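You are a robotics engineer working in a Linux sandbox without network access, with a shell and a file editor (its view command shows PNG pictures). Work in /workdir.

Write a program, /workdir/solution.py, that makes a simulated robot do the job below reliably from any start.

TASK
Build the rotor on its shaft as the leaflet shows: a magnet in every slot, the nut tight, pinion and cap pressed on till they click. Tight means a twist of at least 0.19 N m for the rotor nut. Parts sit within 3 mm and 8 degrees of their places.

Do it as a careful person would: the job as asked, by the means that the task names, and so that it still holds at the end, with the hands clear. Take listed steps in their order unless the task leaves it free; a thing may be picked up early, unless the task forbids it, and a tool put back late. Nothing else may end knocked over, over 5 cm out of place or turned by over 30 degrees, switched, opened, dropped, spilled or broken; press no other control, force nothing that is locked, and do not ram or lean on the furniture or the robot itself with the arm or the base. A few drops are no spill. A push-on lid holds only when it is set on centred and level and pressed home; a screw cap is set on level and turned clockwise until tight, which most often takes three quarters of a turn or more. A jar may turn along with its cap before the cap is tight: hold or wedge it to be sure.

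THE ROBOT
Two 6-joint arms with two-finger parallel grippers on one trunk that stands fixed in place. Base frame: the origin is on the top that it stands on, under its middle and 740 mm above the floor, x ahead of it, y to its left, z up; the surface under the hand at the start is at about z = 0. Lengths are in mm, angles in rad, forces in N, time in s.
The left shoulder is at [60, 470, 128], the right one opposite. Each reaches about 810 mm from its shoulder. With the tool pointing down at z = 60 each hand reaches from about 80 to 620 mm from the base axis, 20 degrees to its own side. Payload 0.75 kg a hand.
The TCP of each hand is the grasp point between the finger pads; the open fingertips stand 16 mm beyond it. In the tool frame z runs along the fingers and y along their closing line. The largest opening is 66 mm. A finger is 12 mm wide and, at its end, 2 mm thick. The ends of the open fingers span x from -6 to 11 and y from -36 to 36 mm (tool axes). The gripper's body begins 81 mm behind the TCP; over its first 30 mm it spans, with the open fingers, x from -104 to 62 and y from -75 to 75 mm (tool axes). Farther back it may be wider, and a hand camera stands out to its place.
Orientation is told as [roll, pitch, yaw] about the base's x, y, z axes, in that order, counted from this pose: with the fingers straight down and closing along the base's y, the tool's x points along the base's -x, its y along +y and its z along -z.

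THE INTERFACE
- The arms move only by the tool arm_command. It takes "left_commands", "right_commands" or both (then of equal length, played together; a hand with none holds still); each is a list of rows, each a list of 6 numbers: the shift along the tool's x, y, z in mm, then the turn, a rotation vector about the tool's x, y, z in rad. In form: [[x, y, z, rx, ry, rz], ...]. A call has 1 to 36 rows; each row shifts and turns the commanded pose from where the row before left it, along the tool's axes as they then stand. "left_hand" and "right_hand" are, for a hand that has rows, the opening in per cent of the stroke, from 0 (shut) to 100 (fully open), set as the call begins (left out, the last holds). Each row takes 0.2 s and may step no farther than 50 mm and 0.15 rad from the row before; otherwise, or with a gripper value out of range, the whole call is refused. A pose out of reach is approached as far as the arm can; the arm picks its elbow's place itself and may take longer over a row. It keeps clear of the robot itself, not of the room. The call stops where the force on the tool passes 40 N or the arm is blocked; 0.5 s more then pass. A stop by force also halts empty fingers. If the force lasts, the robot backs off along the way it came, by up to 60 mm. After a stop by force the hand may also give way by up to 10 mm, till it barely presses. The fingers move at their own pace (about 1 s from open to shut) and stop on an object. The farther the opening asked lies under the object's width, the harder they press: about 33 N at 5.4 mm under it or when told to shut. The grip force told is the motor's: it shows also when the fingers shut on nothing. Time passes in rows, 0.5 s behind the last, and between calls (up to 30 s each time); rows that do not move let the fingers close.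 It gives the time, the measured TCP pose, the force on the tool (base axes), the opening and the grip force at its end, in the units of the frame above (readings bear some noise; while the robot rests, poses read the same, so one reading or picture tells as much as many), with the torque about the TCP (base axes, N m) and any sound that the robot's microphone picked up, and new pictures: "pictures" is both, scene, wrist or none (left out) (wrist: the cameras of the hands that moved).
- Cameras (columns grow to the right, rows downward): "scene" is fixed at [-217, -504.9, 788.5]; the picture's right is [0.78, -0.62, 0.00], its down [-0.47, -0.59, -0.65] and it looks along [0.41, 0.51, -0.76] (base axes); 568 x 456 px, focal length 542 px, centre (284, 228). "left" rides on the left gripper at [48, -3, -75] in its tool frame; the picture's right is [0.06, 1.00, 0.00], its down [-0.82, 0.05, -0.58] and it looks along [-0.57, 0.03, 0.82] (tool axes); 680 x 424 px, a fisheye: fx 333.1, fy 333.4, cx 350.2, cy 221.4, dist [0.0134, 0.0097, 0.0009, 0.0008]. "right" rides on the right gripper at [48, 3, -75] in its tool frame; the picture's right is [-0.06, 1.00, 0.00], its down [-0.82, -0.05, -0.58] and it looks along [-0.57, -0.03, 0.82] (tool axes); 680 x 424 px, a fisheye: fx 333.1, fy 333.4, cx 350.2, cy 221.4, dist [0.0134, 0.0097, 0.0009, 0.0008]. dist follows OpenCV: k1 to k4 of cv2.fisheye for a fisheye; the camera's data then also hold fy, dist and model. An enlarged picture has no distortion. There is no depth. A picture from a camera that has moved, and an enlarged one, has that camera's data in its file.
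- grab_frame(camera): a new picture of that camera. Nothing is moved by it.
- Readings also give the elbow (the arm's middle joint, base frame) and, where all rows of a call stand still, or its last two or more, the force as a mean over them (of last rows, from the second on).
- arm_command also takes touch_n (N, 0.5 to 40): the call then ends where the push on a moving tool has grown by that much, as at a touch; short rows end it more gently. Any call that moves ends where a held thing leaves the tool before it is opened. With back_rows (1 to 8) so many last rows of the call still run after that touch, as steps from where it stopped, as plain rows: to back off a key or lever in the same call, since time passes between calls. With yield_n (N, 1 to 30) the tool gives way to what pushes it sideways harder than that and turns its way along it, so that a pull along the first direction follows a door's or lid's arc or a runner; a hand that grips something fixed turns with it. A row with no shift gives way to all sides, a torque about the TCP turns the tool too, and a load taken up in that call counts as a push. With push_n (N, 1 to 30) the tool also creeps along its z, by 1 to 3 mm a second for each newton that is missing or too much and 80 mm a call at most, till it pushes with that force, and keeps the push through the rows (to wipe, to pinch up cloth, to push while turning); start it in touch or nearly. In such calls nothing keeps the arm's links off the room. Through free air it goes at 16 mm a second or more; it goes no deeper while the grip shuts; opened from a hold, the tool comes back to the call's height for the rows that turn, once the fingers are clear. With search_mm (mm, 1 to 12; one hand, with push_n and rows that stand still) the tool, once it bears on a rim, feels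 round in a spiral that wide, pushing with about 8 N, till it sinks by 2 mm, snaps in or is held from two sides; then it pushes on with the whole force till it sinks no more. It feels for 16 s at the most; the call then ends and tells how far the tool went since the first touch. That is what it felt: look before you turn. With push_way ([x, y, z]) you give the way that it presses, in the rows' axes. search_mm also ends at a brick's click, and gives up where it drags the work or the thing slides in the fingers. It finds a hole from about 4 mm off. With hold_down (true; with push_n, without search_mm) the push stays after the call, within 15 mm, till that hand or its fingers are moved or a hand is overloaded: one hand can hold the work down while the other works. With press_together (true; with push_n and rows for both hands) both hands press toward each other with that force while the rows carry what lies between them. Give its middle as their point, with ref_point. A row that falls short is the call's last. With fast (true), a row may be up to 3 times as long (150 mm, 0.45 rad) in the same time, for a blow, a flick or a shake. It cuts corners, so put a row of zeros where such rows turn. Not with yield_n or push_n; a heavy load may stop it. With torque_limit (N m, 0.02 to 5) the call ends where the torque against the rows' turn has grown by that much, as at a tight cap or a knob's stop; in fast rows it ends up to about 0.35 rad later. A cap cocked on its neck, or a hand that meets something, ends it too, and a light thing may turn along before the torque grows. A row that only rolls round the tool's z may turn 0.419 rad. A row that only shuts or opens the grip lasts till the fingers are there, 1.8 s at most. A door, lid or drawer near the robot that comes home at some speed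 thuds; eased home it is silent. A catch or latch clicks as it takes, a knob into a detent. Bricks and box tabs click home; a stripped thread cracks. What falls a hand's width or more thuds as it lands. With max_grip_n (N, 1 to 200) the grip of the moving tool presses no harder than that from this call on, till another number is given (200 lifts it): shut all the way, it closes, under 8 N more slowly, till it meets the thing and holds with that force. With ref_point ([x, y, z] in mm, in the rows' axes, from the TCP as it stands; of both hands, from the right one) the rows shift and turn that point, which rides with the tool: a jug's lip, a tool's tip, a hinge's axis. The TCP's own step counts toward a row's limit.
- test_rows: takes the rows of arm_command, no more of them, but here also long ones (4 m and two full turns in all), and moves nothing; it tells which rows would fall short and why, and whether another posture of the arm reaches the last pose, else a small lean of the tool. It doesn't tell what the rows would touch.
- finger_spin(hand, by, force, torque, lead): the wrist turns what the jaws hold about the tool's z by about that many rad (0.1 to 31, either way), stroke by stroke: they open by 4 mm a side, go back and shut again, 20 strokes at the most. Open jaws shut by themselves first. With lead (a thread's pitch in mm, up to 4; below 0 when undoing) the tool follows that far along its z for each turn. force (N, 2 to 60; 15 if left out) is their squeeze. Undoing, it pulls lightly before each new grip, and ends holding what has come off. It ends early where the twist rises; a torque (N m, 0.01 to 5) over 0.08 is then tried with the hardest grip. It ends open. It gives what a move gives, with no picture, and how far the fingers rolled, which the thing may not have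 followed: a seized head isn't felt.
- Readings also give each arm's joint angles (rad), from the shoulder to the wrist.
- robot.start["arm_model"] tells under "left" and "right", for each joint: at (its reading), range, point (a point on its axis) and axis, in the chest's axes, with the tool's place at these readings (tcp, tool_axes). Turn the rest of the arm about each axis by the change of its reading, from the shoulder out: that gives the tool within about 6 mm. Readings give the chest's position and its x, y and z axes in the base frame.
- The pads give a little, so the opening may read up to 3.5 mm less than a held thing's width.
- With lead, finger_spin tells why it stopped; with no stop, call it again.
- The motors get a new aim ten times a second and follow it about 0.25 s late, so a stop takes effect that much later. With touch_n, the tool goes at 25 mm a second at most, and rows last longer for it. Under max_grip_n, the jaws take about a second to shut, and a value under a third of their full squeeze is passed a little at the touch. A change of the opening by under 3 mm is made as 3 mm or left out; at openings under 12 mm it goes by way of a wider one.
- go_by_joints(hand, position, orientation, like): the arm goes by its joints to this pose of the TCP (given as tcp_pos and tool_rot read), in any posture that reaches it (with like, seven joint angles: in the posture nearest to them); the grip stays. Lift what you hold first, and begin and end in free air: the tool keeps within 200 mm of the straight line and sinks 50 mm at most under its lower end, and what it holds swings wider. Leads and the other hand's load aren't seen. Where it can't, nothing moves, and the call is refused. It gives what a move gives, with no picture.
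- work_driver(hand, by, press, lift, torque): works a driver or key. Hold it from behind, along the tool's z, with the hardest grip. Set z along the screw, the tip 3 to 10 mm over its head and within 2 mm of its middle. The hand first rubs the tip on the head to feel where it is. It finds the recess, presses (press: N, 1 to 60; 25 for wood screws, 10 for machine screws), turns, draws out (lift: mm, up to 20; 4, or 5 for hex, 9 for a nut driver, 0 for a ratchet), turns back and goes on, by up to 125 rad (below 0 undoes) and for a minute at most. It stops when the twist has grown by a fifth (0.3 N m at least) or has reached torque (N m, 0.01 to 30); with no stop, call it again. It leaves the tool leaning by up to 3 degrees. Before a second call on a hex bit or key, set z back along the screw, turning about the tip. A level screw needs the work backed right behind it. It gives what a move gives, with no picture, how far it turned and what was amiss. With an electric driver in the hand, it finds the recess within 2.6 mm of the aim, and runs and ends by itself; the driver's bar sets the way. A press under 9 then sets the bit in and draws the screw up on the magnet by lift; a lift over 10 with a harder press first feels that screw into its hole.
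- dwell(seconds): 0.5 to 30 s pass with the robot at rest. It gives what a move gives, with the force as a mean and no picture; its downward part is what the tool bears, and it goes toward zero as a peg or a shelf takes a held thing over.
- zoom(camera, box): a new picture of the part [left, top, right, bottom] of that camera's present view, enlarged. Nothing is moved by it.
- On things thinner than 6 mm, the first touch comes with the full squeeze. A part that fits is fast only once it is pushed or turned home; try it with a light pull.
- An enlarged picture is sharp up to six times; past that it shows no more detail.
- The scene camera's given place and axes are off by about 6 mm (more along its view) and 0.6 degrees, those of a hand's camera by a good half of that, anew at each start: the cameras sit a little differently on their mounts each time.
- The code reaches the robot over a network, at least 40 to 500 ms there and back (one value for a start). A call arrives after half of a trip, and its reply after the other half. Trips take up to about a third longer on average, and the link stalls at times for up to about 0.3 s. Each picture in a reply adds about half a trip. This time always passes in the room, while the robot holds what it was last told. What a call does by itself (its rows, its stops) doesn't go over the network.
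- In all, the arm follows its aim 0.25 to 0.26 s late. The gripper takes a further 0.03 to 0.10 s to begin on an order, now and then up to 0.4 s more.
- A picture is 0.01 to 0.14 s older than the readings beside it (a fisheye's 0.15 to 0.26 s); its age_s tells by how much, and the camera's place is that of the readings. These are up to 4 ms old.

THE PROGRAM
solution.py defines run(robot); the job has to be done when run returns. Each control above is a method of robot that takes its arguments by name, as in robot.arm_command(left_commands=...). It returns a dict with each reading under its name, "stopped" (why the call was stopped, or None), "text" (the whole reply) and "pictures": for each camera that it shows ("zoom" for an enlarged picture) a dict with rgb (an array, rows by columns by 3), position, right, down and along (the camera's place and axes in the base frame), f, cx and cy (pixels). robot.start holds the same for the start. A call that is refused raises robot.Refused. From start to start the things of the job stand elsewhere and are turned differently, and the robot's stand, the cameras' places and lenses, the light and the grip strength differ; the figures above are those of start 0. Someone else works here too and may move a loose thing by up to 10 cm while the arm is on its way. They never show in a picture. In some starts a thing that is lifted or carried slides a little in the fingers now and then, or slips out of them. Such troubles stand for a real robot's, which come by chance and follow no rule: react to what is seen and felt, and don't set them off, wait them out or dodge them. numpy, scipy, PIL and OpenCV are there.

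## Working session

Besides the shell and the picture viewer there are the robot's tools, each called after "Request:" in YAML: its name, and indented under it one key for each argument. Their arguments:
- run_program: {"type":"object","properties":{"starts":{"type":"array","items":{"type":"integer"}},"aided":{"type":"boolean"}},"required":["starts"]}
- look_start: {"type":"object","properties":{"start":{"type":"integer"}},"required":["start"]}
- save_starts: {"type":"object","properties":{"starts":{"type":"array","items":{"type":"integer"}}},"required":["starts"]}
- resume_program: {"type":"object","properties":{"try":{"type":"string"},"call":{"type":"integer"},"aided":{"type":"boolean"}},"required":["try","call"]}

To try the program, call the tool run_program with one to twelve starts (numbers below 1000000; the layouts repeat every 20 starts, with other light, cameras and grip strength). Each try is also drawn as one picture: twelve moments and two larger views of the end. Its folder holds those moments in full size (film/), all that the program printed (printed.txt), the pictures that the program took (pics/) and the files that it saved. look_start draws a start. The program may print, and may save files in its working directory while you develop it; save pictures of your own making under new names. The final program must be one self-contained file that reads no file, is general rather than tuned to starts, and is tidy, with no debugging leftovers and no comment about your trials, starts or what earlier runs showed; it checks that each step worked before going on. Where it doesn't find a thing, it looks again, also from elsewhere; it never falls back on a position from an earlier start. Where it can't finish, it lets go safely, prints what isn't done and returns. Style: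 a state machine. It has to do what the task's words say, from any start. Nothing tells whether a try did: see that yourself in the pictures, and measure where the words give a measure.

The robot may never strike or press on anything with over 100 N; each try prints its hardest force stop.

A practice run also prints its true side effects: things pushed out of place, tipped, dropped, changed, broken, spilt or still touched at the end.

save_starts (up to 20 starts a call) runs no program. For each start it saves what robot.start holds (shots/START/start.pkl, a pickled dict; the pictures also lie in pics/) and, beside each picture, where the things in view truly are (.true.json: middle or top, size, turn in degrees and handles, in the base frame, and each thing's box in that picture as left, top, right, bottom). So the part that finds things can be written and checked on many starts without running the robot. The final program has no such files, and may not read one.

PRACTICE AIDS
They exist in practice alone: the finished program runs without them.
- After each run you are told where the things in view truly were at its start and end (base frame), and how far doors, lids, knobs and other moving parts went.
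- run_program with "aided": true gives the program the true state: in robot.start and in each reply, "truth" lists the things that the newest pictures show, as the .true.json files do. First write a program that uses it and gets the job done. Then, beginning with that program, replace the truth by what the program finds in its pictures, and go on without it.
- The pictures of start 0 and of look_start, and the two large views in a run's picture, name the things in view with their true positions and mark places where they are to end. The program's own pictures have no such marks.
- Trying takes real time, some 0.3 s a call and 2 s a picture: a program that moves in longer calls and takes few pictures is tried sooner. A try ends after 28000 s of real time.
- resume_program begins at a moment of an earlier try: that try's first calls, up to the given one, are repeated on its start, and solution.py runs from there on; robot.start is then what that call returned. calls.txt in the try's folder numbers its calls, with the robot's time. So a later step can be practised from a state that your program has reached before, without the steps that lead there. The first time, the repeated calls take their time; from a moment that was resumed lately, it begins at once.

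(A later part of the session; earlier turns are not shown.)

```bash
cd /workdir && cat src/i_*.py
```

```text
# ---------------------------------------------------------------- the job

SHIFTS = [(0, 0), (0, 0), (0, 0), (0.8, 0), (-0.8, 0), (0, 0.8), (0, -0.8), (1.5, 0), (-1.5, 0)]
FORCES = (12, 18, 25, 34, 34)
KEY_TOP = 101.0
PITCH, ROLL_END, TIGHT = 1.5, 2.9, 0.36
# How often each of these may come up in one step.
PATIENCE = {"trouble": 12, "survey": 8, "miss": 2 * len(SHIFTS), "press": len(FORCES) + 2, "stroke": 20}


class Job(Work):
    """The state machine. Each state is a method that gives the name of the next."""

    def __init__(self, robot):
        super().__init__(robot)
        self.ready = []
        self.tries = Counter()
        self.fit = self.place = None
        self.at_seat, self.proud, self.reason = False, 0.0, ""

    def run(self, state="prepare"):
        while state:
            try:
                state = getattr(self, state)()
            except (Trouble, self.robot.Refused) as trouble:
                self.reason = str(trouble)
                self.tries["trouble"] += 1
                worn_out = any(self.tries[what] > limit for what, limit in PATIENCE.items())
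                state = {"give_up": "finish", "finish": None}.get(state, "give_up" if worn_out else "recover")
        if self.done < len(STEPS):
            print("Not done (%s): %s" % (self.reason, ", ".join(step.kind for step in STEPS[self.done:])))

    def count(self, what, complaint):
        """Count one more try of a kind. Gives the number of those before it."""
        self.tries[what] += 1
        if self.tries[what] > PATIENCE[what]:
            raise Trouble(complaint % self.step.kind)
        return self.tries[what] - 1

    def regrip_nut(self):
        """Let go of the nut, roll back and take it by its flats."""
        arm, part = self.arm, self.part
        arm.anchor()
        arm.set_fingers(part.opening)
        arm.twist(part.turn / 2 - ROLL_END - arm.wound())
        picture = arm.look(drum(arm.fixture, 32, STACK_TOP, SHAFT_TOP))
        arm.measure(picture, STACK, FIXED, np.eye(4), [0.3, 0.3, 0.1, 0.002, 0.002, 0.01], 4, 0, FINE_SCALES)
        nut = self.look_at_fitted(self.proud)
        if nut is None:
            raise Trouble("the nut does not show on the shaft")
        self.proud = nut[2, 3] - self.step.seat
        hand = arm.fixture @ upright(0, 0, nut[2, 3], yaw_of(nut)) @ inv(part.grip)
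        hand = hand @ upright(0, 0, 0, part.turn * round(yaw_of(inv(hand) @ arm.hand()) / part.turn))
        if arm.hand()[2, 3] > hand[2, 3] + 6:
            arm.go(raised(hand, arm.hand()[2, 3] - hand[2, 3]), hand, step=8)
        arm.settle(arm.posture(hand), 0.7, 0.8)
        arm.set_fingers(0)
        if not self.gripping():
            raise Trouble("the fingers missed the nut")

    # ------------------------------------------------------------ states

    def prepare(self):
        """Get each arm to know its fingertips, the fixture and its side of the bench."""
        if self.arm is None:
            for arm in self.arms.values():
                arm.go(arm.parking, opening=66)
        for side in self.arms:
            if side not in self.ready:
                arm = self.use(side)
                arm.forget()
                if not arm.find_fingertips():
                    arm.go(arm.parking @ frame((25 * self.tries["trouble"] % 110 + 25, 0, 0)))
                    raise Trouble("the fingertips do not show")
                pictures = self.scan(LINES[self.tries["trouble"] % len(LINES)])
                self.calibrate(BenchMap(arm, pictures))
                self.chart(pictures)
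                self.ready.append(side)
        self.tries.clear()
        return "choose"

    def choose(self):
        """Choose the likeliest place of the next part."""
        if self.done == len(STEPS):
            return "finish"
        self.at_seat = False
        spot = max(self.spots, key=self.promise, default=None)
        if spot is None or self.promise(spot) < max(0.5 - 0.15 * self.tries["survey"], 0.1):
            return "survey"
        self.spot = spot
        self.spots = [other for other in self.spots if other is not spot]
        self.use(spot.side)
        if self.step.slot == 0:
            self.core = upright(0, 0, self.step.seat)
        return "find"

    def survey(self):
        """Look over the bench again: by turns with each arm, and from other places each time."""
        before = self.count("survey", "no %s is to be found")
        if before == 3:
            self.emptied.clear()
        sides = sorted(self.arms, key=lambda side: self.spot is not None and side != self.spot.side)
        self.use(sides[before // 2 % 2])
        self.chart(self.scan(LINES[(before % 2 + before // 4 * 2) % len(LINES)]))
        return "choose"

    def find(self):
        """Look at the part from above, till the hand stands as it will take it."""
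        arm, part, place = self.arm, self.part, self.spot.place
        self.duds.append(place[:2, 3])
        self.travel(hovering(self.best_grip(place, False), place, part), opening=part.opening)
        reach, turn = (9, 0.15) if self.step.kind == "magnet" else (18, np.pi)
        shape, least = (LOOSE_MAGNET, 0.75) if self.step.kind == "magnet" else (part.shape, 0.6)
        for _ in range(3):
            picture = arm.look(drum(place, part.shape.radius + reach, 0, part.shape.height))
            place = arm.measure(picture, shape, BENCH, place, [reach, reach, 0.4, 0.003, 0.003, 0.2],
                                reach, turn, FINE_SCALES, least)
            if place is None:
                self.duds.append(self.duds[-1])
                return "choose" if self.tries["survey"] else "survey"
            place = upright(*place[:2, 3], part.rest, yaw_of(place))
            hover = hovering(self.best_grip(place, part.fits == KEYED), place, part)
            step = between(arm.hand(), hover)
            if norm(step[:2]) < 10 and norm(step[3:]) < 0.35:
                break
            if norm(step[3:]) < 0.6:
                arm.go(hover)
            else:
                self.travel(hover)
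            reach, turn = 6, 0.1
        self.place = place
        self.spots = [spot for spot in self.spots if norm(spot.place[:2, 3] - place[:2, 3]) > 20]
        return "pick"

    def pick(self):
        """Take the part and see how it lies in the fingers."""
        arm, part, place = self.arm, self.part, self.place
        hand = self.best_grip(place, part.fits == KEYED)
        arm.go(raised(hand, part.shape.height + part.grip[2, 3] + 8), hand, step=12)
        if arm.hand()[2, 3] > hand[2, 3] + 5:
            raise Trouble("the fingers met something beside the %s" % self.step.kind)
        arm.settle(arm.posture(hand), 0.7, 1.0)
        arm.set_fingers(0)
        if not self.gripping():
            raise Trouble("the fingers missed the %s" % self.step.kind)
        self.held = inv(arm.hand()) @ place
        self.held[1, 3] = 0
        arm.weight = part.weight
        arm.go(raised(arm.hand(), 25), step=8)
        self.look()
        self.emptied.add(self.spot.pocket)
        return "carry"

    def carry(self):
        """Bring the part next to its seat and look at both."""
        self.fit = self.best_fit(self.held)[1]
        if self.step.kind == "magnet":
            self.travel(self.hand_over_seat(22, self.fit, self.held))
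        else:
            self.travel(self.hand_over_seat(14, self.fit, self.held, self.part.shape.radius + 8))
        if self.look_at_seat() is None:
            raise Trouble("the seat of the %s does not show" % self.step.kind)
        return "enter"

    def enter(self):
        """Line the part up over its seat and dip it in."""
        arm, kind = self.arm, self.step.kind
        shift = frame((*SHIFTS[self.tries["miss"] % len(SHIFTS)], 0))
        goal = self.hand_over_seat(0, self.fit, self.held) @ shift
        for _ in range(3):
            hover = arm.dipped(arm.posture(goal), -21 if kind == "magnet" else -6)
            if norm(arm.hand(hover)[:3, 3] - arm.hand()[:3, 3]) > 4:
                arm.move(arm.chain.line(arm.joints, hover, 10))
            arm.settle(hover, 0.35, 2.5)
            self.look_at_seat()
            goal = self.hand_over_seat(0, self.fit, self.held) @ shift
            gap = arm.hand()[2, 3] - goal[2, 3]
            self.miss = between(goal, arm.hand(arm.dipped(arm.joints, gap)))[:2]
            if np.abs(self.miss).max() < 0.6:
                break
        self.at_seat, self.proud = True, 0.0
        arm.move([arm.dipped(arm.joints, depth) for depth in (gap / 2, gap - 1, gap + 2, gap + 5, gap + 9)], free=False)
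        self.sunk = goal[2, 3] - arm.hand()[2, 3]
        if self.sunk > (0.6 if kind == "bearing" else 3.5):
            return "lower"
        arm.move([arm.dipped(arm.joints, -gap - 2)], free=False)
        self.count("miss", "the %s does not enter")
        return "enter" if kind == "magnet" else "carry"

    def lower(self):
        """Slide the part down as far as the fingers can take it, and let go of it."""
        arm, step, part = self.arm, self.step, self.part
        if step.kind == "magnet":  # the magnet draws the core toward the middle of its play on the key
            self.core = upright(*self.core[:3, 3], yaw_of(self.core) / 2)
        seated = self.hand_over_seat(step.seat - step.mouth - part.stub, self.fit, self.held)
        if part.fits == KEYED:
            for yaw in (0, 0.04, -0.04, 0.08, -0.08):
                goal = raised(seated, KEY_TOP - 7 - step.seat) @ upright(0, 0, 0, yaw)
                arm.go(goal, step=6, free=False)
                if arm.hand()[2, 3] < goal[2, 3] + 3:
                    break
                arm.go(raised(goal, 9), step=6, free=False)
            else:
                raise Trouble("the %s does not pass the key" % step.kind)
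            if step.seat < KEY_TOP - 8:
                arm.go(seated @ upright(0, 0, 0, yaw), step=6, free=False)
        elif step.kind == "magnet":
            arm.go(raised(seated, step.mouth + 3.5 - seated[2, 3]), step=6, free=False)
        elif step.kind == "bearing":
            arm.press(arm.route([raised(seated, step.mouth - 4 - step.seat)], 2), 8)
        elif step.kind != "nut":
            arm.go(seated, step=4, free=False)
        if not self.gripping():
            raise Trouble("the %s has left the fingers" % step.kind)
        self.proud = (arm.hand() @ self.held)[2, 3] - step.seat
        self.short = self.proud
        self.held, arm.weight = None, 0.0
        if step.kind == "nut":
            return "screw"
        arm.set_fingers(part.opening)
        self.proud *= step.kind != "magnet"
        return "inspect"

    def screw(self):
        """Turn the nut by one stroke, the last of its way slowly, till it resists."""
        arm = self.arm
        if self.count("stroke", "the %s does not get tight"):
            self.regrip_nut()
        stroke = max(ROLL_END - arm.wound(), 0)
        quick = np.clip((self.proud - 0.8) * 2 * np.pi / PITCH, 0, stroke)
        if arm.twist(quick, torque_limit=0.3) and arm.twist(stroke - quick, 0.06, torque_limit=0.2):
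            return "screw"
        return "tighten" if "torque grew" in arm.text and self.proud < 2.5 else "screw"

    def tighten(self):
        """Twist the seated nut in small steps, till it has borne the full torque."""
        arm, torques = self.arm, []
        while len(torques) < 14 and np.sum(np.greater(torques, TIGHT)) < 2 and arm.twist(0.015):
            torques.append(arm.torque)
        self.note = torques
        if np.sum(np.greater(torques, TIGHT - 0.06)) < 2 or not self.gripping():
            return "screw"
        arm.anchor()
        arm.set_fingers(self.part.opening)
        self.tries["tight"], self.proud = 1, 0.0
        return "inspect"

    def inspect(self):
        """See how the part sits, and say what it still needs."""
        arm, step = self.arm, self.step
        view = upright(*self.seat()[:2, 3], step.seat + self.proud + self.part.shape.height + 15, yaw_of(arm.hand()))
        rise = max(view[2, 3] - arm.hand()[2, 3], 0)
        arm.go(raised(arm.hand(), rise), step=10)
        if arm.comfort([raised(view, 10)], 0, np.array(POLE, float)) < 10:
            arm = self.use(next(side for side in self.arms if side != arm.side))
            view = arm.facing(*self.seat()[:2, 3], view[2, 3])
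            self.travel(view)
            self.look_at_fixture()
        place = self.look_at_fitted(self.proud)
        for shift, proud in ((6, 0), (0, self.proud), (10, (step.mouth - step.seat) / 2), (3, step.mouth - step.seat)):
            if place is None:
                arm.go(raised(view, max(self.top() + 8 - view[2, 3], proud)) @ frame((shift, 0, 0)), step=10)
                place = self.look_at_fitted(proud)
        if place is None or place[2, 3] < step.seat - 3:
            self.at_seat = False
            raise Trouble("the %s is not on its seat" % step.kind)
        self.proud = place[2, 3] - step.seat
        self.check = between(inv(arm.fixture) @ self.seat(), place)
        if step.kind == "nut" and (self.proud > 1.5 or not self.tries["tight"]):
            self.tries["stroke"] += 1
            return "screw"
        clicked = step.kind in CLICKING and arm.clicks > 0
        unheard = step.kind in CLICKING and not clicked and self.tries["press"] < len(FORCES)
        if unheard or self.proud > (2.0 if clicked or step.kind == "magnet" else 1.0):
            return "press"
        self.yaws.append(yaw_of(place))
        self.tries.clear()
        self.duds.clear()
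        return "choose"

    def press(self):
        """Press on the part with the fingertips, harder each time."""
        arm = self.arm
        force = FORCES[min(self.count("press", "the %s does not go home"), len(FORCES) - 1)]
        opening, height = self.part.push
        home = upright(*self.seat()[:2, 3], self.step.seat + height, yaw_of(arm.hand())) @ frame((3.3, 0, 0))
        over = raised(home, max(self.proud, 0) + 4)
        clear = raised(home, max(self.top() + 6 - home[2, 3], self.proud + self.part.shape.height - height + 8))
        arm.go(clear, step=10, opening=opening)
        arm.settle(arm.posture(clear), 0.6, 2)
        arm.go(over, step=6)
        arm.settle(arm.posture(over), 0.6, 2)
        path = arm.route([home], 2)
        arm.move(path[:2], free=False)
        arm.press(path[1:], force)
        self.proud = max(arm.hand()[2, 3] - home[2, 3], 0)
        return "inspect"

    def recover(self):
        """Take the load off the arm, get clear, and go on from where the part now is."""
        arm = self.arm
        if arm is None:
            return "prepare"
        arm.anchor()
        if len(self.ready) < len(self.arms):
            return "prepare"
        if self.done == len(STEPS):
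            return "finish"
        self.mishaps.append(arm.hand())
        if arm.chain.room(arm.joints) < 0.05:
            arm.follow([np.clip(arm.joints, *(arm.chain.limits + [0.1, -0.1]).T)], free=False)
        if self.held is not None and self.gripping():
            arm.go(raised(arm.hand(), max(self.safe_height() - arm.hand()[2, 3], 5)), step=8, free=False)
            self.at_seat = False
            return "carry" if self.tries["trouble"] % 3 else "put_back"
        self.held, arm.weight = None, 0.0
        if arm.width < self.part.opening - 3:
            arm.set_fingers(self.part.opening)
        return "inspect" if self.at_seat else "survey"

    def put_back(self):
        """Set the part in the fingers down where it came from."""
        arm = self.arm
        hand = self.place @ inv(self.held)
        self.travel(raised(hand, 20))
        arm.settle(arm.posture(raised(hand, 20)), 0.5)
        arm.go(hand, step=4, free=False)
        self.held, arm.weight = None, 0.0
        arm.set_fingers(self.part.opening)
        self.emptied.discard(self.spot.pocket)
        self.spots.append(self.spot._replace(place=self.place))
        return "choose"

    def give_up(self):
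        """Let go of what is in the fingers."""
        self.arm.anchor()
        if self.held is not None and self.gripping():
            self.put_back()
        self.arm.set_fingers(self.part.opening)
        return "finish"

    def finish(self):
        """Get the hand clear."""
        self.arm.park(self.safe_height(), self.posts())
        self.arm.set_fingers(66)


def run(robot):
    Job(robot).run()
```

```bash
cd /workdir && cat src/c_*.py src/d_*.py src/e_*.py src/f_*.py
```

```text
# ---------------------------------------------------------------- the parts' edges
# An edge point is a row: its place, its direction, the side that is known to be the brighter one, and
# the side from which alone it shows (+1 left, -1 right, 0 either). Outlines have their inside on the left.

def arc(radius, z, bright=0, centre=(0, 0), count=None):
    count = count or int(np.clip(radius * 4, 20, 72))
    angle = 2 * np.pi * (np.arange(count) + 0.5) / count
    c, s, one = np.cos(angle), np.sin(angle), np.ones(count)
    return np.c_[centre[0] + radius * c, centre[1] + radius * s, z * one, -s, c, 0 * one, bright * one, 0 * one]


def stroke(a, b, bright=0, count=8):
    a, b = np.array(a, float), np.array(b, float)
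    t = 0.1 + 0.8 * (np.arange(count) + 0.5) / count
    return np.c_[a + t[:, None] * (b - a), np.tile(np.r_[(b - a) / norm(b - a), bright, 0], (count, 1))]


def outline(corners, z, bright=0, counts=(8,), closed=True):
    ends = list(zip(corners, [*corners[1:], corners[0]]))[:None if closed else -1]
    return np.vstack([stroke((*a, z), (*b, z), bright, counts[i % len(counts)]) for i, (a, b) in enumerate(ends)])


def oblong(half_x, half_y, z, bright=0, counts=(8,)):
    corners = [(half_x, -half_y), (half_x, half_y), (-half_x, half_y), (-half_x, -half_y)]
    return outline(corners, z, bright, counts)


def moved(pose, edges):
    return np.c_[apply(pose, edges[:, :3]), edges[:, 3:6] @ pose[:3, :3].T, edges[:, 6:]]


def seen_from(side, edges):
    return np.c_[edges[:, :7], np.full(len(edges), side)]


def around(edges, count, first=0.0):
    return np.vstack([moved(upright(0, 0, 0, first + 2 * np.pi * i / count), edges) for i in range(count)])


def keyed_bore(z, bright=-1):
    bore = arc(8.3, z, bright)
    keyway = outline([(7.93, -2.45), (11.05, -2.45), (11.05, 2.45), (7.93, 2.45)], z, bright, (6,), closed=False)
    return np.vstack([bore[bore[:, 0] < 7.7], keyway])


class Shape:
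    """A part as the camera sees it. Its origin is the middle of its underside.

    face: the edges of one level face, by which it is found; others: further edges;
    posts: upright cylinders (radius, foot, top) that hide edges; period: the turn that maps it on itself;
    grain: how close its edges lie to each other.
    """

    def __init__(self, radius, height, period, face, others=(), posts=(), grain=1.2):
        self.radius, self.height, self.period, self.posts, self.grain = radius, height, period, posts, grain
        self.face = np.vstack(face)
        self.edges = np.vstack([self.face, *others])
        self.level = float(np.median(self.face[:, 2]))

    def shown(self, edges, eye):
        """Those of the edges that show from a place."""
        points = edges[:, :3]
        ray = eye - points
        hidden = (edges[:, 3] * ray[:, 1] - edges[:, 4] * ray[:, 0]) * edges[:, 7] < 0
        for radius, foot, top in self.posts:
            enter = np.maximum((foot - points[:, 2]) / ray[:, 2], 0)
            leave = (top - 0.05 - points[:, 2]) / ray[:, 2]
            nearest = -(points[:, :2] * ray[:, :2]).sum(1) / (ray[:, :2] ** 2).sum(1)
            t = np.clip(nearest, enter, np.maximum(enter, leave))
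            hidden |= (leave > enter) & (np.hypot(*(points[:, :2] + t[:, None] * ray[:, :2]).T) < radius)
        return edges[~hidden]

    def within(self, posts, edges=()):
        """The same shape among more things that hide it, and with their edges."""
        return Shape(self.radius, self.height, self.period, [self.face], [self.edges[len(self.face):], *edges],
                     [*self.posts, *posts], self.grain)


COLLAR, STACK_TOP, SHAFT_TOP = 46.0, 102.0, 114.6
SLOT_RADIUS, SLOT_ANGLES = 21.0, np.radians(30 + 60 * np.arange(6))
GEAR_HEIGHT, JOURNAL_TOP = 14.0, 32.0

HEXAGON = [(13.86 * np.cos(a), 13.86 * np.sin(a)) for a in np.radians(60 * np.arange(6))]
PLATE = [seen_from(1, oblong(42, 42, 6.4, counts=(20,))), seen_from(-1, oblong(42, 42, 1.4, counts=(20,))),
         around(arc(6.35, 8.9, 1, (32, 32)), 4)]
SHAFT_END = [arc(7, SHAFT_TOP, count=40), arc(4.2, SHAFT_TOP, -1, count=32)]
KEY = np.vstack([stroke((10, y, 50), (10, y, 98), count=10) for y in (-1, 1)])
SLOTS = around(moved(frame((SLOT_RADIUS, 0, 0)), oblong(2.95, 9.45, 20, -1, (8, 3))), 6, SLOT_ANGLES[0])
TEETH = around(outline([(8.2, -1.35), (10.5, -0.7), (10.5, 0.7), (8.2, 1.35)], GEAR_HEIGHT, 0, (2,), False), 12)

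FIXTURE = Shape(59, SHAFT_TOP, np.pi / 2, PLATE, [arc(26, 39.9), arc(15.5, COLLAR, 1), *SHAFT_END],
                [(25.9, 0, 39.9), (15.4, 40, COLLAR), (9, COLLAR, 102), (8.1, 102, SHAFT_TOP - 1)])
STACK = Shape(28, STACK_TOP, 0, [arc(28, STACK_TOP)])
RING = Shape(28, 8, 2 * np.pi, [arc(28, 8), keyed_bore(8, 0)])
CORE = Shape(28, 20, 2 * np.pi, [arc(28, 20), keyed_bore(20), SLOTS])
NUT = Shape(14, 10.2, np.pi / 3, [outline(HEXAGON, 9.2), arc(8.23, 9.2, -1)], [arc(9.25, 10.2), arc(11, 10.2)])
BEARING = Shape(15, 9, 0, [arc(14.92, 8.3), arc(12.22, 8.3), arc(7.8, 8.3), arc(5.11, 8.3)],
                [*(arc(radius, 9) for radius in (14.24, 12.89, 7.13, 5.79)), seen_from(-1, arc(14.92, 0.65))], grain=0.3)
CAP = Shape(8.5, 15, 0, [arc(8.5, 13.5), arc(7, 15)])
MAGNET_FACE = oblong(1.8, 8.3, 20, 0, (16, 10))
MAGNET_FACE[MAGNET_FACE[:, 3] != 0, 6] = 1  # between fingers or in a slot, the chamfers at the ends are dark
MAGNET = Shape(10, 20, np.pi, [MAGNET_FACE, seen_from(-1, oblong(2.5, 9, 19.3, 0, (16, 6)))],
               [seen_from(-1, oblong(2.5, 9, 0.7, 0, (24, 6)))], grain=0.3)
SUNK_MAGNET = Shape(10, 20, np.pi, [MAGNET_FACE], grain=0.3)
LOOSE_MAGNET = Shape(10, 20, np.pi, [oblong(1.8, 8.3, 20, 0, (16, 6)), oblong(2.5, 9, 19.3, 0, (16, 6))], grain=0.3)
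PINION = Shape(10.5, JOURNAL_TOP, np.pi / 6, [TEETH], [arc(3.8, JOURNAL_TOP, count=32), arc(4.8, JOURNAL_TOP - 1)],
               [(5, GEAR_HEIGHT, JOURNAL_TOP - 1)])


def fingers(opening):
    """The outline of the fingertips, in the hand's axes."""
    y = opening / 2
    corners = [(-11.2, y + 7.85, 14), (-8.4, y + 1.55, 0), (-8.4, y, 0), (1.7, y, 0), (6.0, y + 1.1, 14)]
    one = np.vstack([stroke(a, b, -1, count) for a, b, count in zip(corners, corners[1:], (10, 4, 12, 10))])
    shape = Shape(10, 0, 0, [one, one * [1, -1, 1, 1, -1, 1, -1, 1]])
    shape.level = 0.0
    return shape


def finger_bodies(opening):
    """For each finger the corners of a convex body that holds it, with a margin."""
    y = opening / 2
    one = np.array([(x, y + dy, z) for xs, ys, z in (((-9.4, 2.7), (-0.7, 2.5), -0.7), ((-24, 26), (4, 34), 66))
                    for x in xs for dy in ys])
    return one, one * [1, -1, 1]


# ---------------------------------------------------------------- measuring in pictures

class Picture:
    """A picture and its lens. Points and poses are given in the camera's axes."""

    def __init__(self, data):
        self.rgb = data["rgb"]
        axes = np.column_stack([data["right"], data["down"], data["along"]])
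        self.pose = frame(data["position"], rot(rotvec(axes)))
        self.focal = np.array([data["f"], data.get("fy") or data["f"]])
        self.centre = np.array([data["cx"], data["cy"]]) - 0.5
        self.dist = data["dist"] if data.get("model") == "fisheye" else None
        self.smooth = cv2.GaussianBlur(self.rgb.astype(np.float32), (0, 0), 0.9)
        self.clear = np.ones(self.rgb.shape[:2], np.uint8)

    def project(self, points):
        points = np.asarray(points, float)
        if self.dist is None:
            return self.centre + self.focal * points[..., :2] / np.maximum(points[..., 2:], 1)
        off = np.linalg.norm(points[..., :2], axis=-1, keepdims=True) + 1e-9
        angle = np.arctan2(off, points[..., 2:])
        bent = angle * np.polyval([*self.dist[::-1], 1], angle ** 2)
        return self.centre + self.focal * bent * points[..., :2] / off

    def cover(self, points):
        """Mark what the convex body with these corners hides."""
        hull = cv2.convexHull(np.clip(self.project(points), -3e4, 3e4).astype(np.int32))
        cv2.fillConvexPoly(self.clear, hull, 0)

    def sample(self, image, pixels, border=cv2.BORDER_REPLICATE):
        pixels = pixels.astype(np.float32)
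        return cv2.remap(image, pixels[..., 0], pixels[..., 1], cv2.INTER_LINEAR, borderMode=border)

    def sees(self, pixels):
        return self.sample(self.clear, pixels, cv2.BORDER_CONSTANT) > 0

    def flatten(self, plane, xs, ys):
        """The picture laid on a plane (rows along its y), and where it is in view."""
        x, y = np.meshgrid(xs, ys)
        pixels = self.project(apply(plane, np.dstack([x, y, 0 * x])))
        shrink = (xs[1] - xs[0]) * self.focal[0] / norm(apply(plane, [xs.mean(), ys.mean(), 0]))
        image = self.smooth if self.dist is None else self.rgb.astype(np.float32)
        if shrink > 2:
            image = cv2.GaussianBlur(image, (0, 0), 0.4 * shrink)
        return self.sample(image, pixels), self.sees(pixels)


BINS = 24


def edge_maps(image, seen):
    """For each direction across an edge, how well each pixel shows an edge that brightens that way."""
    image = np.sqrt(image + 10) * 16
    gx, gy = (cv2.Sobel(image, cv2.CV_32F, dx, 1 - dx, scale=0.25) for dx in (1, 0))
    strongest = (gx ** 2 + gy ** 2).argmax(2)[..., None]
    gx, gy = (np.take_along_axis(g, strongest, 2)[..., 0] for g in (gx, gy))
    size = np.hypot(gx, gy) + 1e-6
    weight = size ** 2 / (size ** 2 + 100) * cv2.erode(seen.astype(np.uint8), np.ones((3, 3)))
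    maps = []
    for angle in 2 * np.pi * np.arange(BINS) / BINS:
        along = np.maximum((gx * np.cos(angle) + gy * np.sin(angle)) / size, 0).astype(np.float32)
        maps.append(cv2.GaussianBlur(weight * along ** 8, (0, 0), 0.9))
    return maps + [maps[i] + maps[(i + BINS // 2) % BINS] for i in range(BINS)]


def match(picture, shape, guess, reach, turn, scales=(1.0,)):
    """The poses near a guess at which the shape's face lies best on the picture's edges, and their turns.

    There is one for each scale, the best first.
    """
    step = float(np.clip(shape.radius / 60, 0.15, 0.8))
    slack = int(reach / step) + 1
    half = slack + int(np.abs(shape.face[:, :2]).max() * 1.42 * max(scales) / step) + 2
    grid = step * np.arange(-half, half + 1)
    plane = guess @ frame((0, 0, shape.level))
    maps = edge_maps(*picture.flatten(plane, grid, grid))
    eye = inv(guess)[:3, 3]
    turn = min(turn, shape.period / 2)
    best = {scale: (-1.0,) for scale in scales}
    for yaw in np.linspace(-turn, turn, 2 * int(turn * shape.radius / (2.5 * step) + 0.5) + 1):
        edges = shape.shown(moved(upright(0, 0, 0, yaw), shape.face), eye)
        sink = (eye[2] - shape.level) / (eye[2] - edges[:, 2:3])
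        places = eye[:2] + (edges[:, :2] - eye[:2]) * sink
        across = np.arctan2(edges[:, 4], edges[:, 3]) + np.where(edges[:, 6] < 0, -np.pi / 2, np.pi / 2)
        layers = np.round(across / (2 * np.pi) * BINS).astype(int) % BINS + BINS * (edges[:, 6] == 0)
        for scale in scales:
            corners = np.round(places * scale / step).astype(int) + half - slack
            score = np.zeros((2 * slack + 1,) * 2, np.float32)
            for layer, (x, y) in zip(layers.tolist(), np.clip(corners, 0, 2 * (half - slack)).tolist()):
                score += maps[layer][y:y + 2 * slack + 1, x:x + 2 * slack + 1]
            _, peak, _, place = cv2.minMaxLoc(score)
            best[scale] = max(best[scale], (peak / len(edges), yaw, scale, place))
    results = []
    for _, yaw, scale, place in sorted(best.values(), reverse=True):
        found = plane @ upright(*(step * (np.array(place) - slack)), 0, yaw)
        found[:3, 3] /= scale
        results.append((found @ frame((0, 0, -shape.level)), yaw))
    return results


def edge_offsets(picture, pixels, normals, bright, reach):
    """How far along its normal each pixel is from the likeliest edge within its reach, and which have one."""
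    steps = np.arange(-np.ceil(reach.max()) - 2, np.ceil(reach.max()) + 2.1, 0.5)
    line = pixels[:, None] + steps[None, :, None] * normals[:, None]
    aside = normals[:, None, ::-1] * [1, -1]
    profile = np.sqrt(sum(picture.sample(picture.smooth, line + k * aside) for k in (-1.5, 0, 1.5)) / 3 + 10)
    slope = 16 * (profile[:, 3:] ** 2 - profile[:, :-3] ** 2) / (2 * profile.mean(1, keepdims=True))
    size, places = np.linalg.norm(slope, axis=2), (steps[3:] + steps[:-3]) / 2
    low, mid, high = size[:, :-2], size[:, 1:-1], size[:, 2:]
    away = places[1:-1] / reach[:, None]
    peaks = (mid >= low) & (mid > high) & (mid > 4) & (np.abs(away) < 1)
    peaks &= slope[:, 1:-1].sum(2) * bright[:, None] >= 0
    score = peaks * np.sqrt(mid) * np.exp(-away ** 2)
    pick = np.arange(len(pixels)), score.argmax(1)
    fine = 0.25 * (low - high)[pick] / np.minimum((low - 2 * mid + high)[pick], -1e-6)
    return places[1:-1][pick[1]] + fine, peaks[pick]


class Fit:
    """A shape fitted to a pinhole picture's edges, from a start pose and a prior with a covariance.

    pose: the result; twist and spread: its offset from the prior and its covariance; surprise: that offset's
    square in standard deviations;
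    seen: the share of the edges in view; quality: the share of those that lie on an edge of the picture.
    """

    def __init__(self, picture, shape, prior, covariance, start):
        self.twist, self.spread = between(prior, start), covariance
        self.seen = self.quality = self.surprise = 0.0
        stiffness = np.linalg.inv(covariance)
        for turn, slack in enumerate(np.minimum((1.2, 0.8, 0.6, 0.45, 0.3, 0.25, 0.25), shape.grain)):
            self.pose = prior @ nudge(self.twist)
            edges = shape.shown(shape.face if turn < 2 else shape.edges, inv(self.pose)[:3, 3])
            offsets, found, rows, scale = self.compare(picture, edges, slack, turn >= 2)
            if found.sum() < 8:
                return
            noise = 0.1 + 0.3 * slack
            misses, step = offsets[found] / scale, np.zeros(6)
            rows = rows[found] / scale
            for width in (1.0, 0.5, 0.3):
                weights = 1 / (1 + ((misses - rows @ step) / (width * slack)) ** 2) / noise ** 2
                self.spread = np.linalg.inv((rows.T * weights) @ rows + stiffness)
                step = self.spread @ (rows.T @ (weights * misses) - stiffness @ self.twist)
            self.twist = between(prior, self.pose @ nudge(step))
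        self.pose = prior @ nudge(self.twist)
        self.seen = len(found) / len(edges)
        self.surprise = self.twist @ stiffness @ self.twist
        self.quality = np.sum(np.abs(misses - rows @ step) < max(0.14, 0.6 / scale)) / len(found)

    def compare(self, picture, edges, slack, widen):
        """For the edge points in view: offsets in pixels, which were found, their Jacobian, pixels per mm."""
        points = apply(self.pose, edges[:, :3])
        pixels = picture.project(points)
        along = picture.project(apply(self.pose, edges[:, :3] + 0.1 * edges[:, 3:6])) - pixels
        normals = along[:, ::-1] * [1, -1] / (np.linalg.norm(along, axis=1, keepdims=True) + 1e-9)
        pull = np.c_[normals, -(normals * points[:, :2]).sum(1) / points[:, 2]] * picture.focal[0] / points[:, 2:]
        pull = pull @ self.pose[:3, :3]
        rows = np.c_[pull, np.cross(edges[:, :3], pull)]
        scale = picture.focal[0] / np.median(points[:, 2])
        doubt = 3 * np.sqrt(((rows @ self.spread) * rows).sum(1)) * widen
        reach = np.maximum(slack * scale, 1.5) + np.minimum(doubt, 2 * scale)
        ends = pixels[:, None] + (reach + 2)[:, None, None] * normals[:, None] * np.array([[-1], [1]])
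        use = picture.sees(ends).all(1)
        if not use.any():
            return np.zeros(0), np.zeros(0, bool), rows[use], scale
        return *edge_offsets(picture, pixels[use], normals[use], edges[use, 6], reach[use]), rows[use], scale


# ---------------------------------------------------------------- an arm that corrects itself by its camera

BENCH, FIXED, HELD = "bench", "fixture", "hand"
JOINT_DRIFT = 0.004


class Eye(Drive):
    """Keeps a Kalman filter on the joints' offsets (6), the camera's mount (6) and the fixture's place (3)."""

    def __init__(self, robot, side):
        super().__init__(robot, side)
        self.lens = inv(self.chain.pose(self.joints)) @ Picture(robot.start["pictures"][side]).pose
        self.looked_from = self.joints
        self.forget()

    def forget(self):
        self.offsets, self.mount, self.fixture = np.zeros(6), self.lens.copy(), np.eye(4)
        self.doubt = np.diag(np.square([0.01] + [0.03] * 5 + [3] * 3 + [0.006] * 3 + [30, 30, 0.2]))

    def hand(self, joints=None):
        """Where the hand truly is, as far as that is known."""
        return self.chain.pose((self.joints if joints is None else joints) + self.offsets)

    def camera(self, picture=None):
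        return self.hand(picture and picture.joints) @ self.mount

    def develop(self, data):
        picture = Picture(data)
        picture.joints = self.chain.solve(picture.pose @ inv(self.lens), self.joints)
        travel = norm(picture.joints - self.looked_from)
        self.doubt[:6, :6] += np.eye(6) * (JOINT_DRIFT ** 2 * travel + 0.0003 ** 2)
        self.looked_from = picture.joints
        return picture

    def sight(self, picture, base, place, change=np.zeros(15)):
        """The pose in the camera's axes of a thing with this place on the bench, the fixture or the hand."""
        hand = self.chain.pose(picture.joints + self.offsets + change[:6])
        bases = {BENCH: np.eye(4), FIXED: slid(self.fixture, *change[12:]), HELD: hand}
        return inv(hand @ self.mount @ nudge(change[6:12])) @ bases[base] @ place

    def measure(self, picture, shape, base, place, own, reach=0, turn=0, scales=(1.0,), least=0.6):
        """Fit a shape near a place and learn from it. Gives its place, or None.

        own: by how much the place is in doubt, as shifts and turns in the base's axes;
        reach, turn and scales: how widely to search for it first.
        """
        starts = [(self.sight(picture, base, place), 0)]
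        if reach:
            starts = match(picture, shape, starts[0][0], reach, turn, scales)
            if turn > 0.3:
                place = place @ upright(0, 0, 0, starts[0][1])
        prior = self.sight(picture, base, place)
        slopes = np.transpose([between(prior, self.sight(picture, base, place, 1e-4 * e)) for e in np.eye(15)]) / 1e-4
        own = np.kron(np.eye(2), place[:3, :3].T) * own
        covariance = slopes @ self.doubt @ slopes.T + own @ own.T
        fits = [Fit(picture, shape, prior, covariance, start) for start, _ in starts]
        fit = max(fits, key=lambda fit: fit.quality - 0.005 * fit.surprise)
        if fit.quality < least or fit.seen < 0.15 or fit.surprise > 60:
            return None
        gain = self.doubt @ slopes.T @ np.linalg.inv(covariance)
        change = gain @ fit.twist
        self.doubt -= gain @ (covariance - fit.spread) @ gain.T
        self.offsets += change[:6]
        self.mount = self.mount @ nudge(change[6:12])
        self.fixture = slid(self.fixture, *change[12:])
        return inv(self.sight(picture, base, np.eye(4))) @ fit.pose


# ---------------------------------------------------------------- finding things on the bench

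XS, YS = np.arange(-60.0, 460), np.arange(-430.0, 430)
MAP_LEVEL = 12.0
BENCH_COLOUR = np.array([100.0, 165.0, 125.0])

# What each kind shows from above: a colour, and the radii between which it lies.
LOOKS = {
    "fixture": [("blue", 30, 40)],
    "ring": [("brassy", 12, 24), ("dim", 0, 5), ("cool", 30, 35), ("green", 31, 38)],
    "core": [("grey", 11, 25), ("dim", 0, 25), ("green", 35, 41)],
    "nut": [("grey", 9, 12), ("dull", 0, 5), ("green", 18, 24)],
    "bearing": [("reddish", 8.5, 11.5), ("green", 20, 26)],
    "cap": [("warm", 0, 6), ("green", 15, 20)],
    "block": [("warm", 17, 23), ("dim", 0, 8), ("cool", 36, 41), ("green", 38, 44)],
}


def colours(image):
    """Where an image has each colour. Brass may mirror the lamp, and then it is nearly white."""
    r, g, b = image.transpose(2, 0, 1) + 1
    green = (g > 1.3 * r) & (g > 1.1 * b)
    red = r > 1.6 * g
    warm = (r > 0.85 * g) & (b < 0.8 * r) & ~red
    blue = (b > 1.1 * g) & (b > 1.5 * r)
    return {"green": green, "red": red, "reddish": (r > 1.2 * g) & (b > 0.65 * g), "warm": warm, "cool": ~warm,
            "brassy": warm | ~(green | red) & (r > 150), "blue": blue, "grey": ~(green | red | warm | blue),
            "dim": r < 170, "dull": r < 110, "pale": ~green & (b > 90) & (g > 110)}


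class BenchMap:
    """The bench from above, pieced together from a hand's pictures; a millimetre to a pixel."""

    def __init__(self, arm, pictures):
        x, y = np.meshgrid(XS, YS)
        image, best = np.zeros((*x.shape, 3), np.float32), np.zeros(x.shape)
        for picture in pictures:
            camera = arm.camera(picture)
            flat, seen = picture.flatten(inv(camera) @ frame((0, 0, MAP_LEVEL)), XS, YS)
            steep = seen * np.cos(np.arctan2(np.hypot(x - camera[0, 3], y - camera[1, 3]), camera[2, 3]))
            bench = (steep > 0.75) & (flat[..., 1] > 1.15 * flat[..., 0]) & (flat[..., 1] > flat[..., 2])
            if bench.any():
                take = steep > np.maximum(best, 0.55)
                image[take], best[take] = flat[take] * BENCH_COLOUR / np.median(flat[bench], axis=0), steep[take]
        self.image, self.seen, self.colours = image, best > 0, colours(image)

    def share(self, colour, inner, outer):
        """For each place, the share of a ring about it that has this colour; what is not seen counts a little."""
        radius = np.hypot(*np.mgrid[-int(outer):int(outer) + 1, -int(outer):int(outer) + 1])
        ring = ((radius >= inner) & (radius <= outer)).astype(np.float32)
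        values = np.where(self.seen, self.colours[colour], 0.25).astype(np.float32)
        return cv2.filter2D(values, -1, ring / ring.sum())

    def find(self, kind, skip, least=0.3):
        """The places that look like this kind of thing, with their scores, but for circles to skip."""
        score = np.prod([self.share(*zone) for zone in LOOKS[kind]], axis=0)
        score = cv2.GaussianBlur(score, (0, 0), 1.5) * self.seen
        x, y = np.meshgrid(XS, YS)
        for spot, radius in skip:
            score[np.hypot(x - spot[0], y - spot[1]) < radius] = 0
        found = []
        while len(found) < 4 and score.max() > least:
            at = np.unravel_index(score.argmax(), score.shape)
            found.append((np.array([x[at], y[at]]), score[at]))
            score[np.hypot(x - x[at], y - y[at]) < 40] = 0
        return found

    def largest(self, colour, gaps):
        """The places of the largest patch of a colour, with gaps up to this size closed."""
        mask = cv2.morphologyEx((self.colours[colour] & self.seen).astype(np.uint8), cv2.MORPH_OPEN, np.ones((5, 5)))
        mask = cv2.morphologyEx(mask, cv2.MORPH_CLOSE, np.ones((gaps, gaps)))
        count, labels, stats, _ = cv2.connectedComponentsWithStats(mask)
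        j, i = np.nonzero(labels == 1 + stats[1:, cv2.CC_STAT_AREA].argmax()) if count > 1 else ([], [])
        return np.c_[XS[i], YS[j]]

    def tray(self):
        """The pose of the red tray, x along its rows, or None."""
        places = self.largest("red", 15)
        if len(places) < 8000:
            return None
        (x, y), size, angle = cv2.minAreaRect(places.astype(np.float32))
        return upright(x, y, 0, np.radians(angle + 90 * (size[1] > size[0])))
```

```bash
cd /workdir && cat build.py && cat rec.py && cat sf.sh && ls runs | tail -14 && ls runs/038_start60/ck | tail -20
```

```text
# build.py final | build.py key=value ...   (dev)
import sys,glob,json,re
src=''.join(open(f).read() for f in sorted(glob.glob('/workdir/src/[a-y]_*.py')))
compile(src,'prog','exec')
if sys.argv[1:]==['final']: open('/workdir/solution.py','w').write(src); print(len(src.split('\n')),'lines')
else:
    states=re.findall(r'    def (\w+)\(self\):',src[src.index('- states'):])
    open('/workdir/prog.py','w').write(src+'\nSTATES=%r\n'%states)
    cfg={}
    for a in sys.argv[1:]:
        k,v=a.split('=')
        if k=='stop': v=[v.split(',')[0],int(v.split(',')[1])]
        if k=='resume': v=sorted(glob.glob(v))[0]; print(v)
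        cfg[k]=v
    json.dump(cfg,open('/workdir/cfg.json','w'))
    open('/workdir/solution.py','w').write("import sys\nsys.path.insert(0,'/workdir')\nimport devrun\ndef run(robot): devrun.run(robot)\n")
# offline: saved measurements
import sys,pickle,glob,time; sys.path.insert(0,'/workdir')
import subprocess
from prog import *
import prog
from off0 import save
from devrun import overlay
np.set_printoptions(suppress=True, precision=2, linewidth=200)
def rec(f):
    d=pickle.load(open(f,'rb')); p=Picture.__new__(Picture); p.__dict__.update(d['pic']); p.rgb=cv2.imdecode(d['png'],1); p.clear=cv2.imdecode(d['clear'],0)
    p.smooth=cv2.GaussianBlur(p.rgb.astype(np.float32),(0,0),0.9); d['p']=p; d['f']=f
    e=Eye.__new__(Eye); e.chain=d['chain']; e.side=d['side']; e.joints=p.joints; e.width=d['width']; e.__dict__.update({k:v.copy() for k,v in d['state'].items()}); d['e']=e
    return d
def recs(run,*ns,base=None,radius=None,height=None):
    for f in sorted(glob.glob('/workdir/runs/%s*/m/*.pkl'%run)):
        if ns and int(f[-7:-4]) not in ns: continue
        if base or radius or height:
            d=pickle.load(open(f,'rb'))
            if (base and d['base']!=base) or (radius and d['shape'].radius!=radius) or (height and d['shape'].height!=height): continue
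        yield rec(f)
def bundle(items,build,params,slacks=(1.0,0.5,0.3),prior=None):
    """items: dicts with p,pose; build(params,item)->(list of edge arrays, posts)"""
    from scipy.optimize import least_squares
    names=list(params); x=np.array([params[k] for k in names],float); poses=[d['pose'] for d in items]
    for slack in slacks:
        obs=[]
        for d,T in zip(items,poses):
            G,posts=build(dict(zip(names,x)),d); E=np.vstack(G); gid=np.concatenate([[i]*len(g) for i,g in enumerate(G)])
            sh=Shape(1,1,0,[E],posts=posts); E2=sh.shown(np.c_[E,np.arange(len(E))],inv(T)[:3,3]); idx=E2[:,8].astype(int); p=d['p']
            px=p.project(apply(T,E2[:,:3])); al=p.project(apply(T,E2[:,:3]+.1*E2[:,3:6]))-px; n=al[:,::-1]*[1,-1]/np.linalg.norm(al,axis=1,keepdims=True)
            sc=p.focal[0]/apply(T,E2[:,:3])[:,2]; reach=np.maximum(slack*sc,1.5)
            use=p.sees(px[:,None]+(reach+2)[:,None,None]*n[:,None]*np.array([[-1],[1]])).all(1)
            off,found=edge_offsets(p,px[use],n[use],E2[use,6],reach[use])
            obs.append((idx[use][found],(px[use]+off[:,None]*n[use])[found],n[use][found],sc[use][found],gid[idx[use]],found))
        def res(v,split=False):
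            R=[]
            for i,(d,T,(idx,px,n,sc,_,_)) in enumerate(zip(items,poses,obs)):
                E=np.vstack(build(dict(zip(names,v[:len(x)])),d)[0]); w=v[len(x)+6*i:len(x)+6*i+6]
                R.append(((px-d['p'].project(apply(T@nudge(w),E[idx,:3])))*n).sum(1)/sc)
            if split: return R
            if prior: R+=[between(d['pose'],T@nudge(v[len(x)+6*i:len(x)+6*i+6]))/prior*0.1 for i,(d,T) in enumerate(zip(items,poses))]
            return np.concatenate(R+[(v[:len(x)]-x)*0.01])
        v0=np.r_[x,np.zeros(6*len(items))]; N=[len(o[0]) for o in obs]; S=np.zeros((len(res(v0)),len(v0)),bool); S[:,:len(x)]=1; a=0
        for i,n in enumerate(N): S[a:a+n,len(x)+6*i:len(x)+6*i+6]=1; a+=n
        if prior:
            for i in range(len(N)): S[a:a+6,len(x)+6*i:len(x)+6*i+6]=1; a+=6
        from scipy.optimize._numdiff import approx_derivative,group_columns
        g=group_columns(S); v=v0
        for it in range(5):
            r=res(v); J=approx_derivative(res,v,method='2-point',abs_step=1e-5,sparsity=(S,g)).toarray(); w=1/(1+(r/(0.25*slack))**2); w[sum(N):]=1
            H=(J.T*w)@J; v=v-np.linalg.solve(H,J.T@(w*r))
        R=res(v,True); x=v[:len(x)]; poses=[T@nudge(v[len(x)+6*i:len(x)+6*i+6]) for i,T in enumerate(poses)]
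    sd=np.sqrt(np.diag(np.linalg.inv(H)))[:len(x)]*0.08
    print(' '.join('%s=%.2f(%.2f)'%t for t in zip(names,x,sd)))
    gid=np.concatenate([o[4] for o in obs]); fo=np.concatenate([o[5] for o in obs]); R=np.concatenate(R)
    print(' | '.join('g%d n%d f%.2f ok%.2f'%(g,(gid==g).sum(),fo[gid==g].mean(),(np.abs(R[gid[fo]==g])<.12).sum()/(gid==g).sum()) for g in np.unique(gid)))
    return dict(zip(names,x)),poses
_F=prog.Fit; FITS=[]
def _Fit(*a): f=_F(*a); FITS.append(f); return f
prog.Fit=_Fit
def redo(d,shape=None,own=None,*a,place=None,**k):
    FITS.clear(); e=d['e']; e.__dict__.update({k:v.copy() for k,v in d['state'].items()}); h=e.hand()
    r=e.measure(d['p'],shape or d['shape'],d['base'],d['place'] if place is None else place,d['own'] if own is None else own,*(a or d['a']),**(k or d['k']))
    f=max(FITS,key=lambda f:f.quality-0.005*f.surprise); f.move=between(h,e.hand()); f.result=r; return f
python3 sm.py $1 | grep -v "^ *[0-9]* [a-z]* @[0-9]*/[0-9]*s m([^)]*) su[0-9]* sh[0-9-]* z[0-9.-]*$" | sed -E 's/<[0-9]+:arm_command None heard: snap>/SNAP/g; s/<[0-9]+:arm_command stopped in row [0-9]+ \([a-z]+ hand\): the torque grew[^>]*>/TQ/g; s/ @([0-9]+)\/[0-9]+s/@\1/; s/PRESS@[0-9]+/P/g; s/m\([^)]*\) //g; s/\[\[.*, ([0-9.]+)\]\]/T\1/' | grep -v "FINISH@[0-9]*$" | tr '\n' ';' | sed -E 's/([0-9]{3}_start)/\n\1/g' | cut -c1-${W:-900}; echo
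036_start57
037_start56
038_start60
038_start61
038_start62
038_start63
038_start64
038_start65
038_start66
038_start67
038_start68
038_start69
038_start70
038_start73
0560_press_18.pkl
0567_inspect_18.pkl
0569_choose_19.pkl
0569_recover_19.pkl
0571_recover_19.pkl
0571_survey_19.pkl
0572_survey_19.pkl
0581_choose_19.pkl
0581_find_19.pkl
0583_pick_19.pkl
0590_carry_19.pkl
0592_enter_19.pkl
0596_lower_19.pkl
0598_inspect_19.pkl
0600_press_19.pkl
0605_inspect_19.pkl
0607_press_19.pkl
0615_inspect_19.pkl
0617_choose_20.pkl
0617_finish_20.pkl
```

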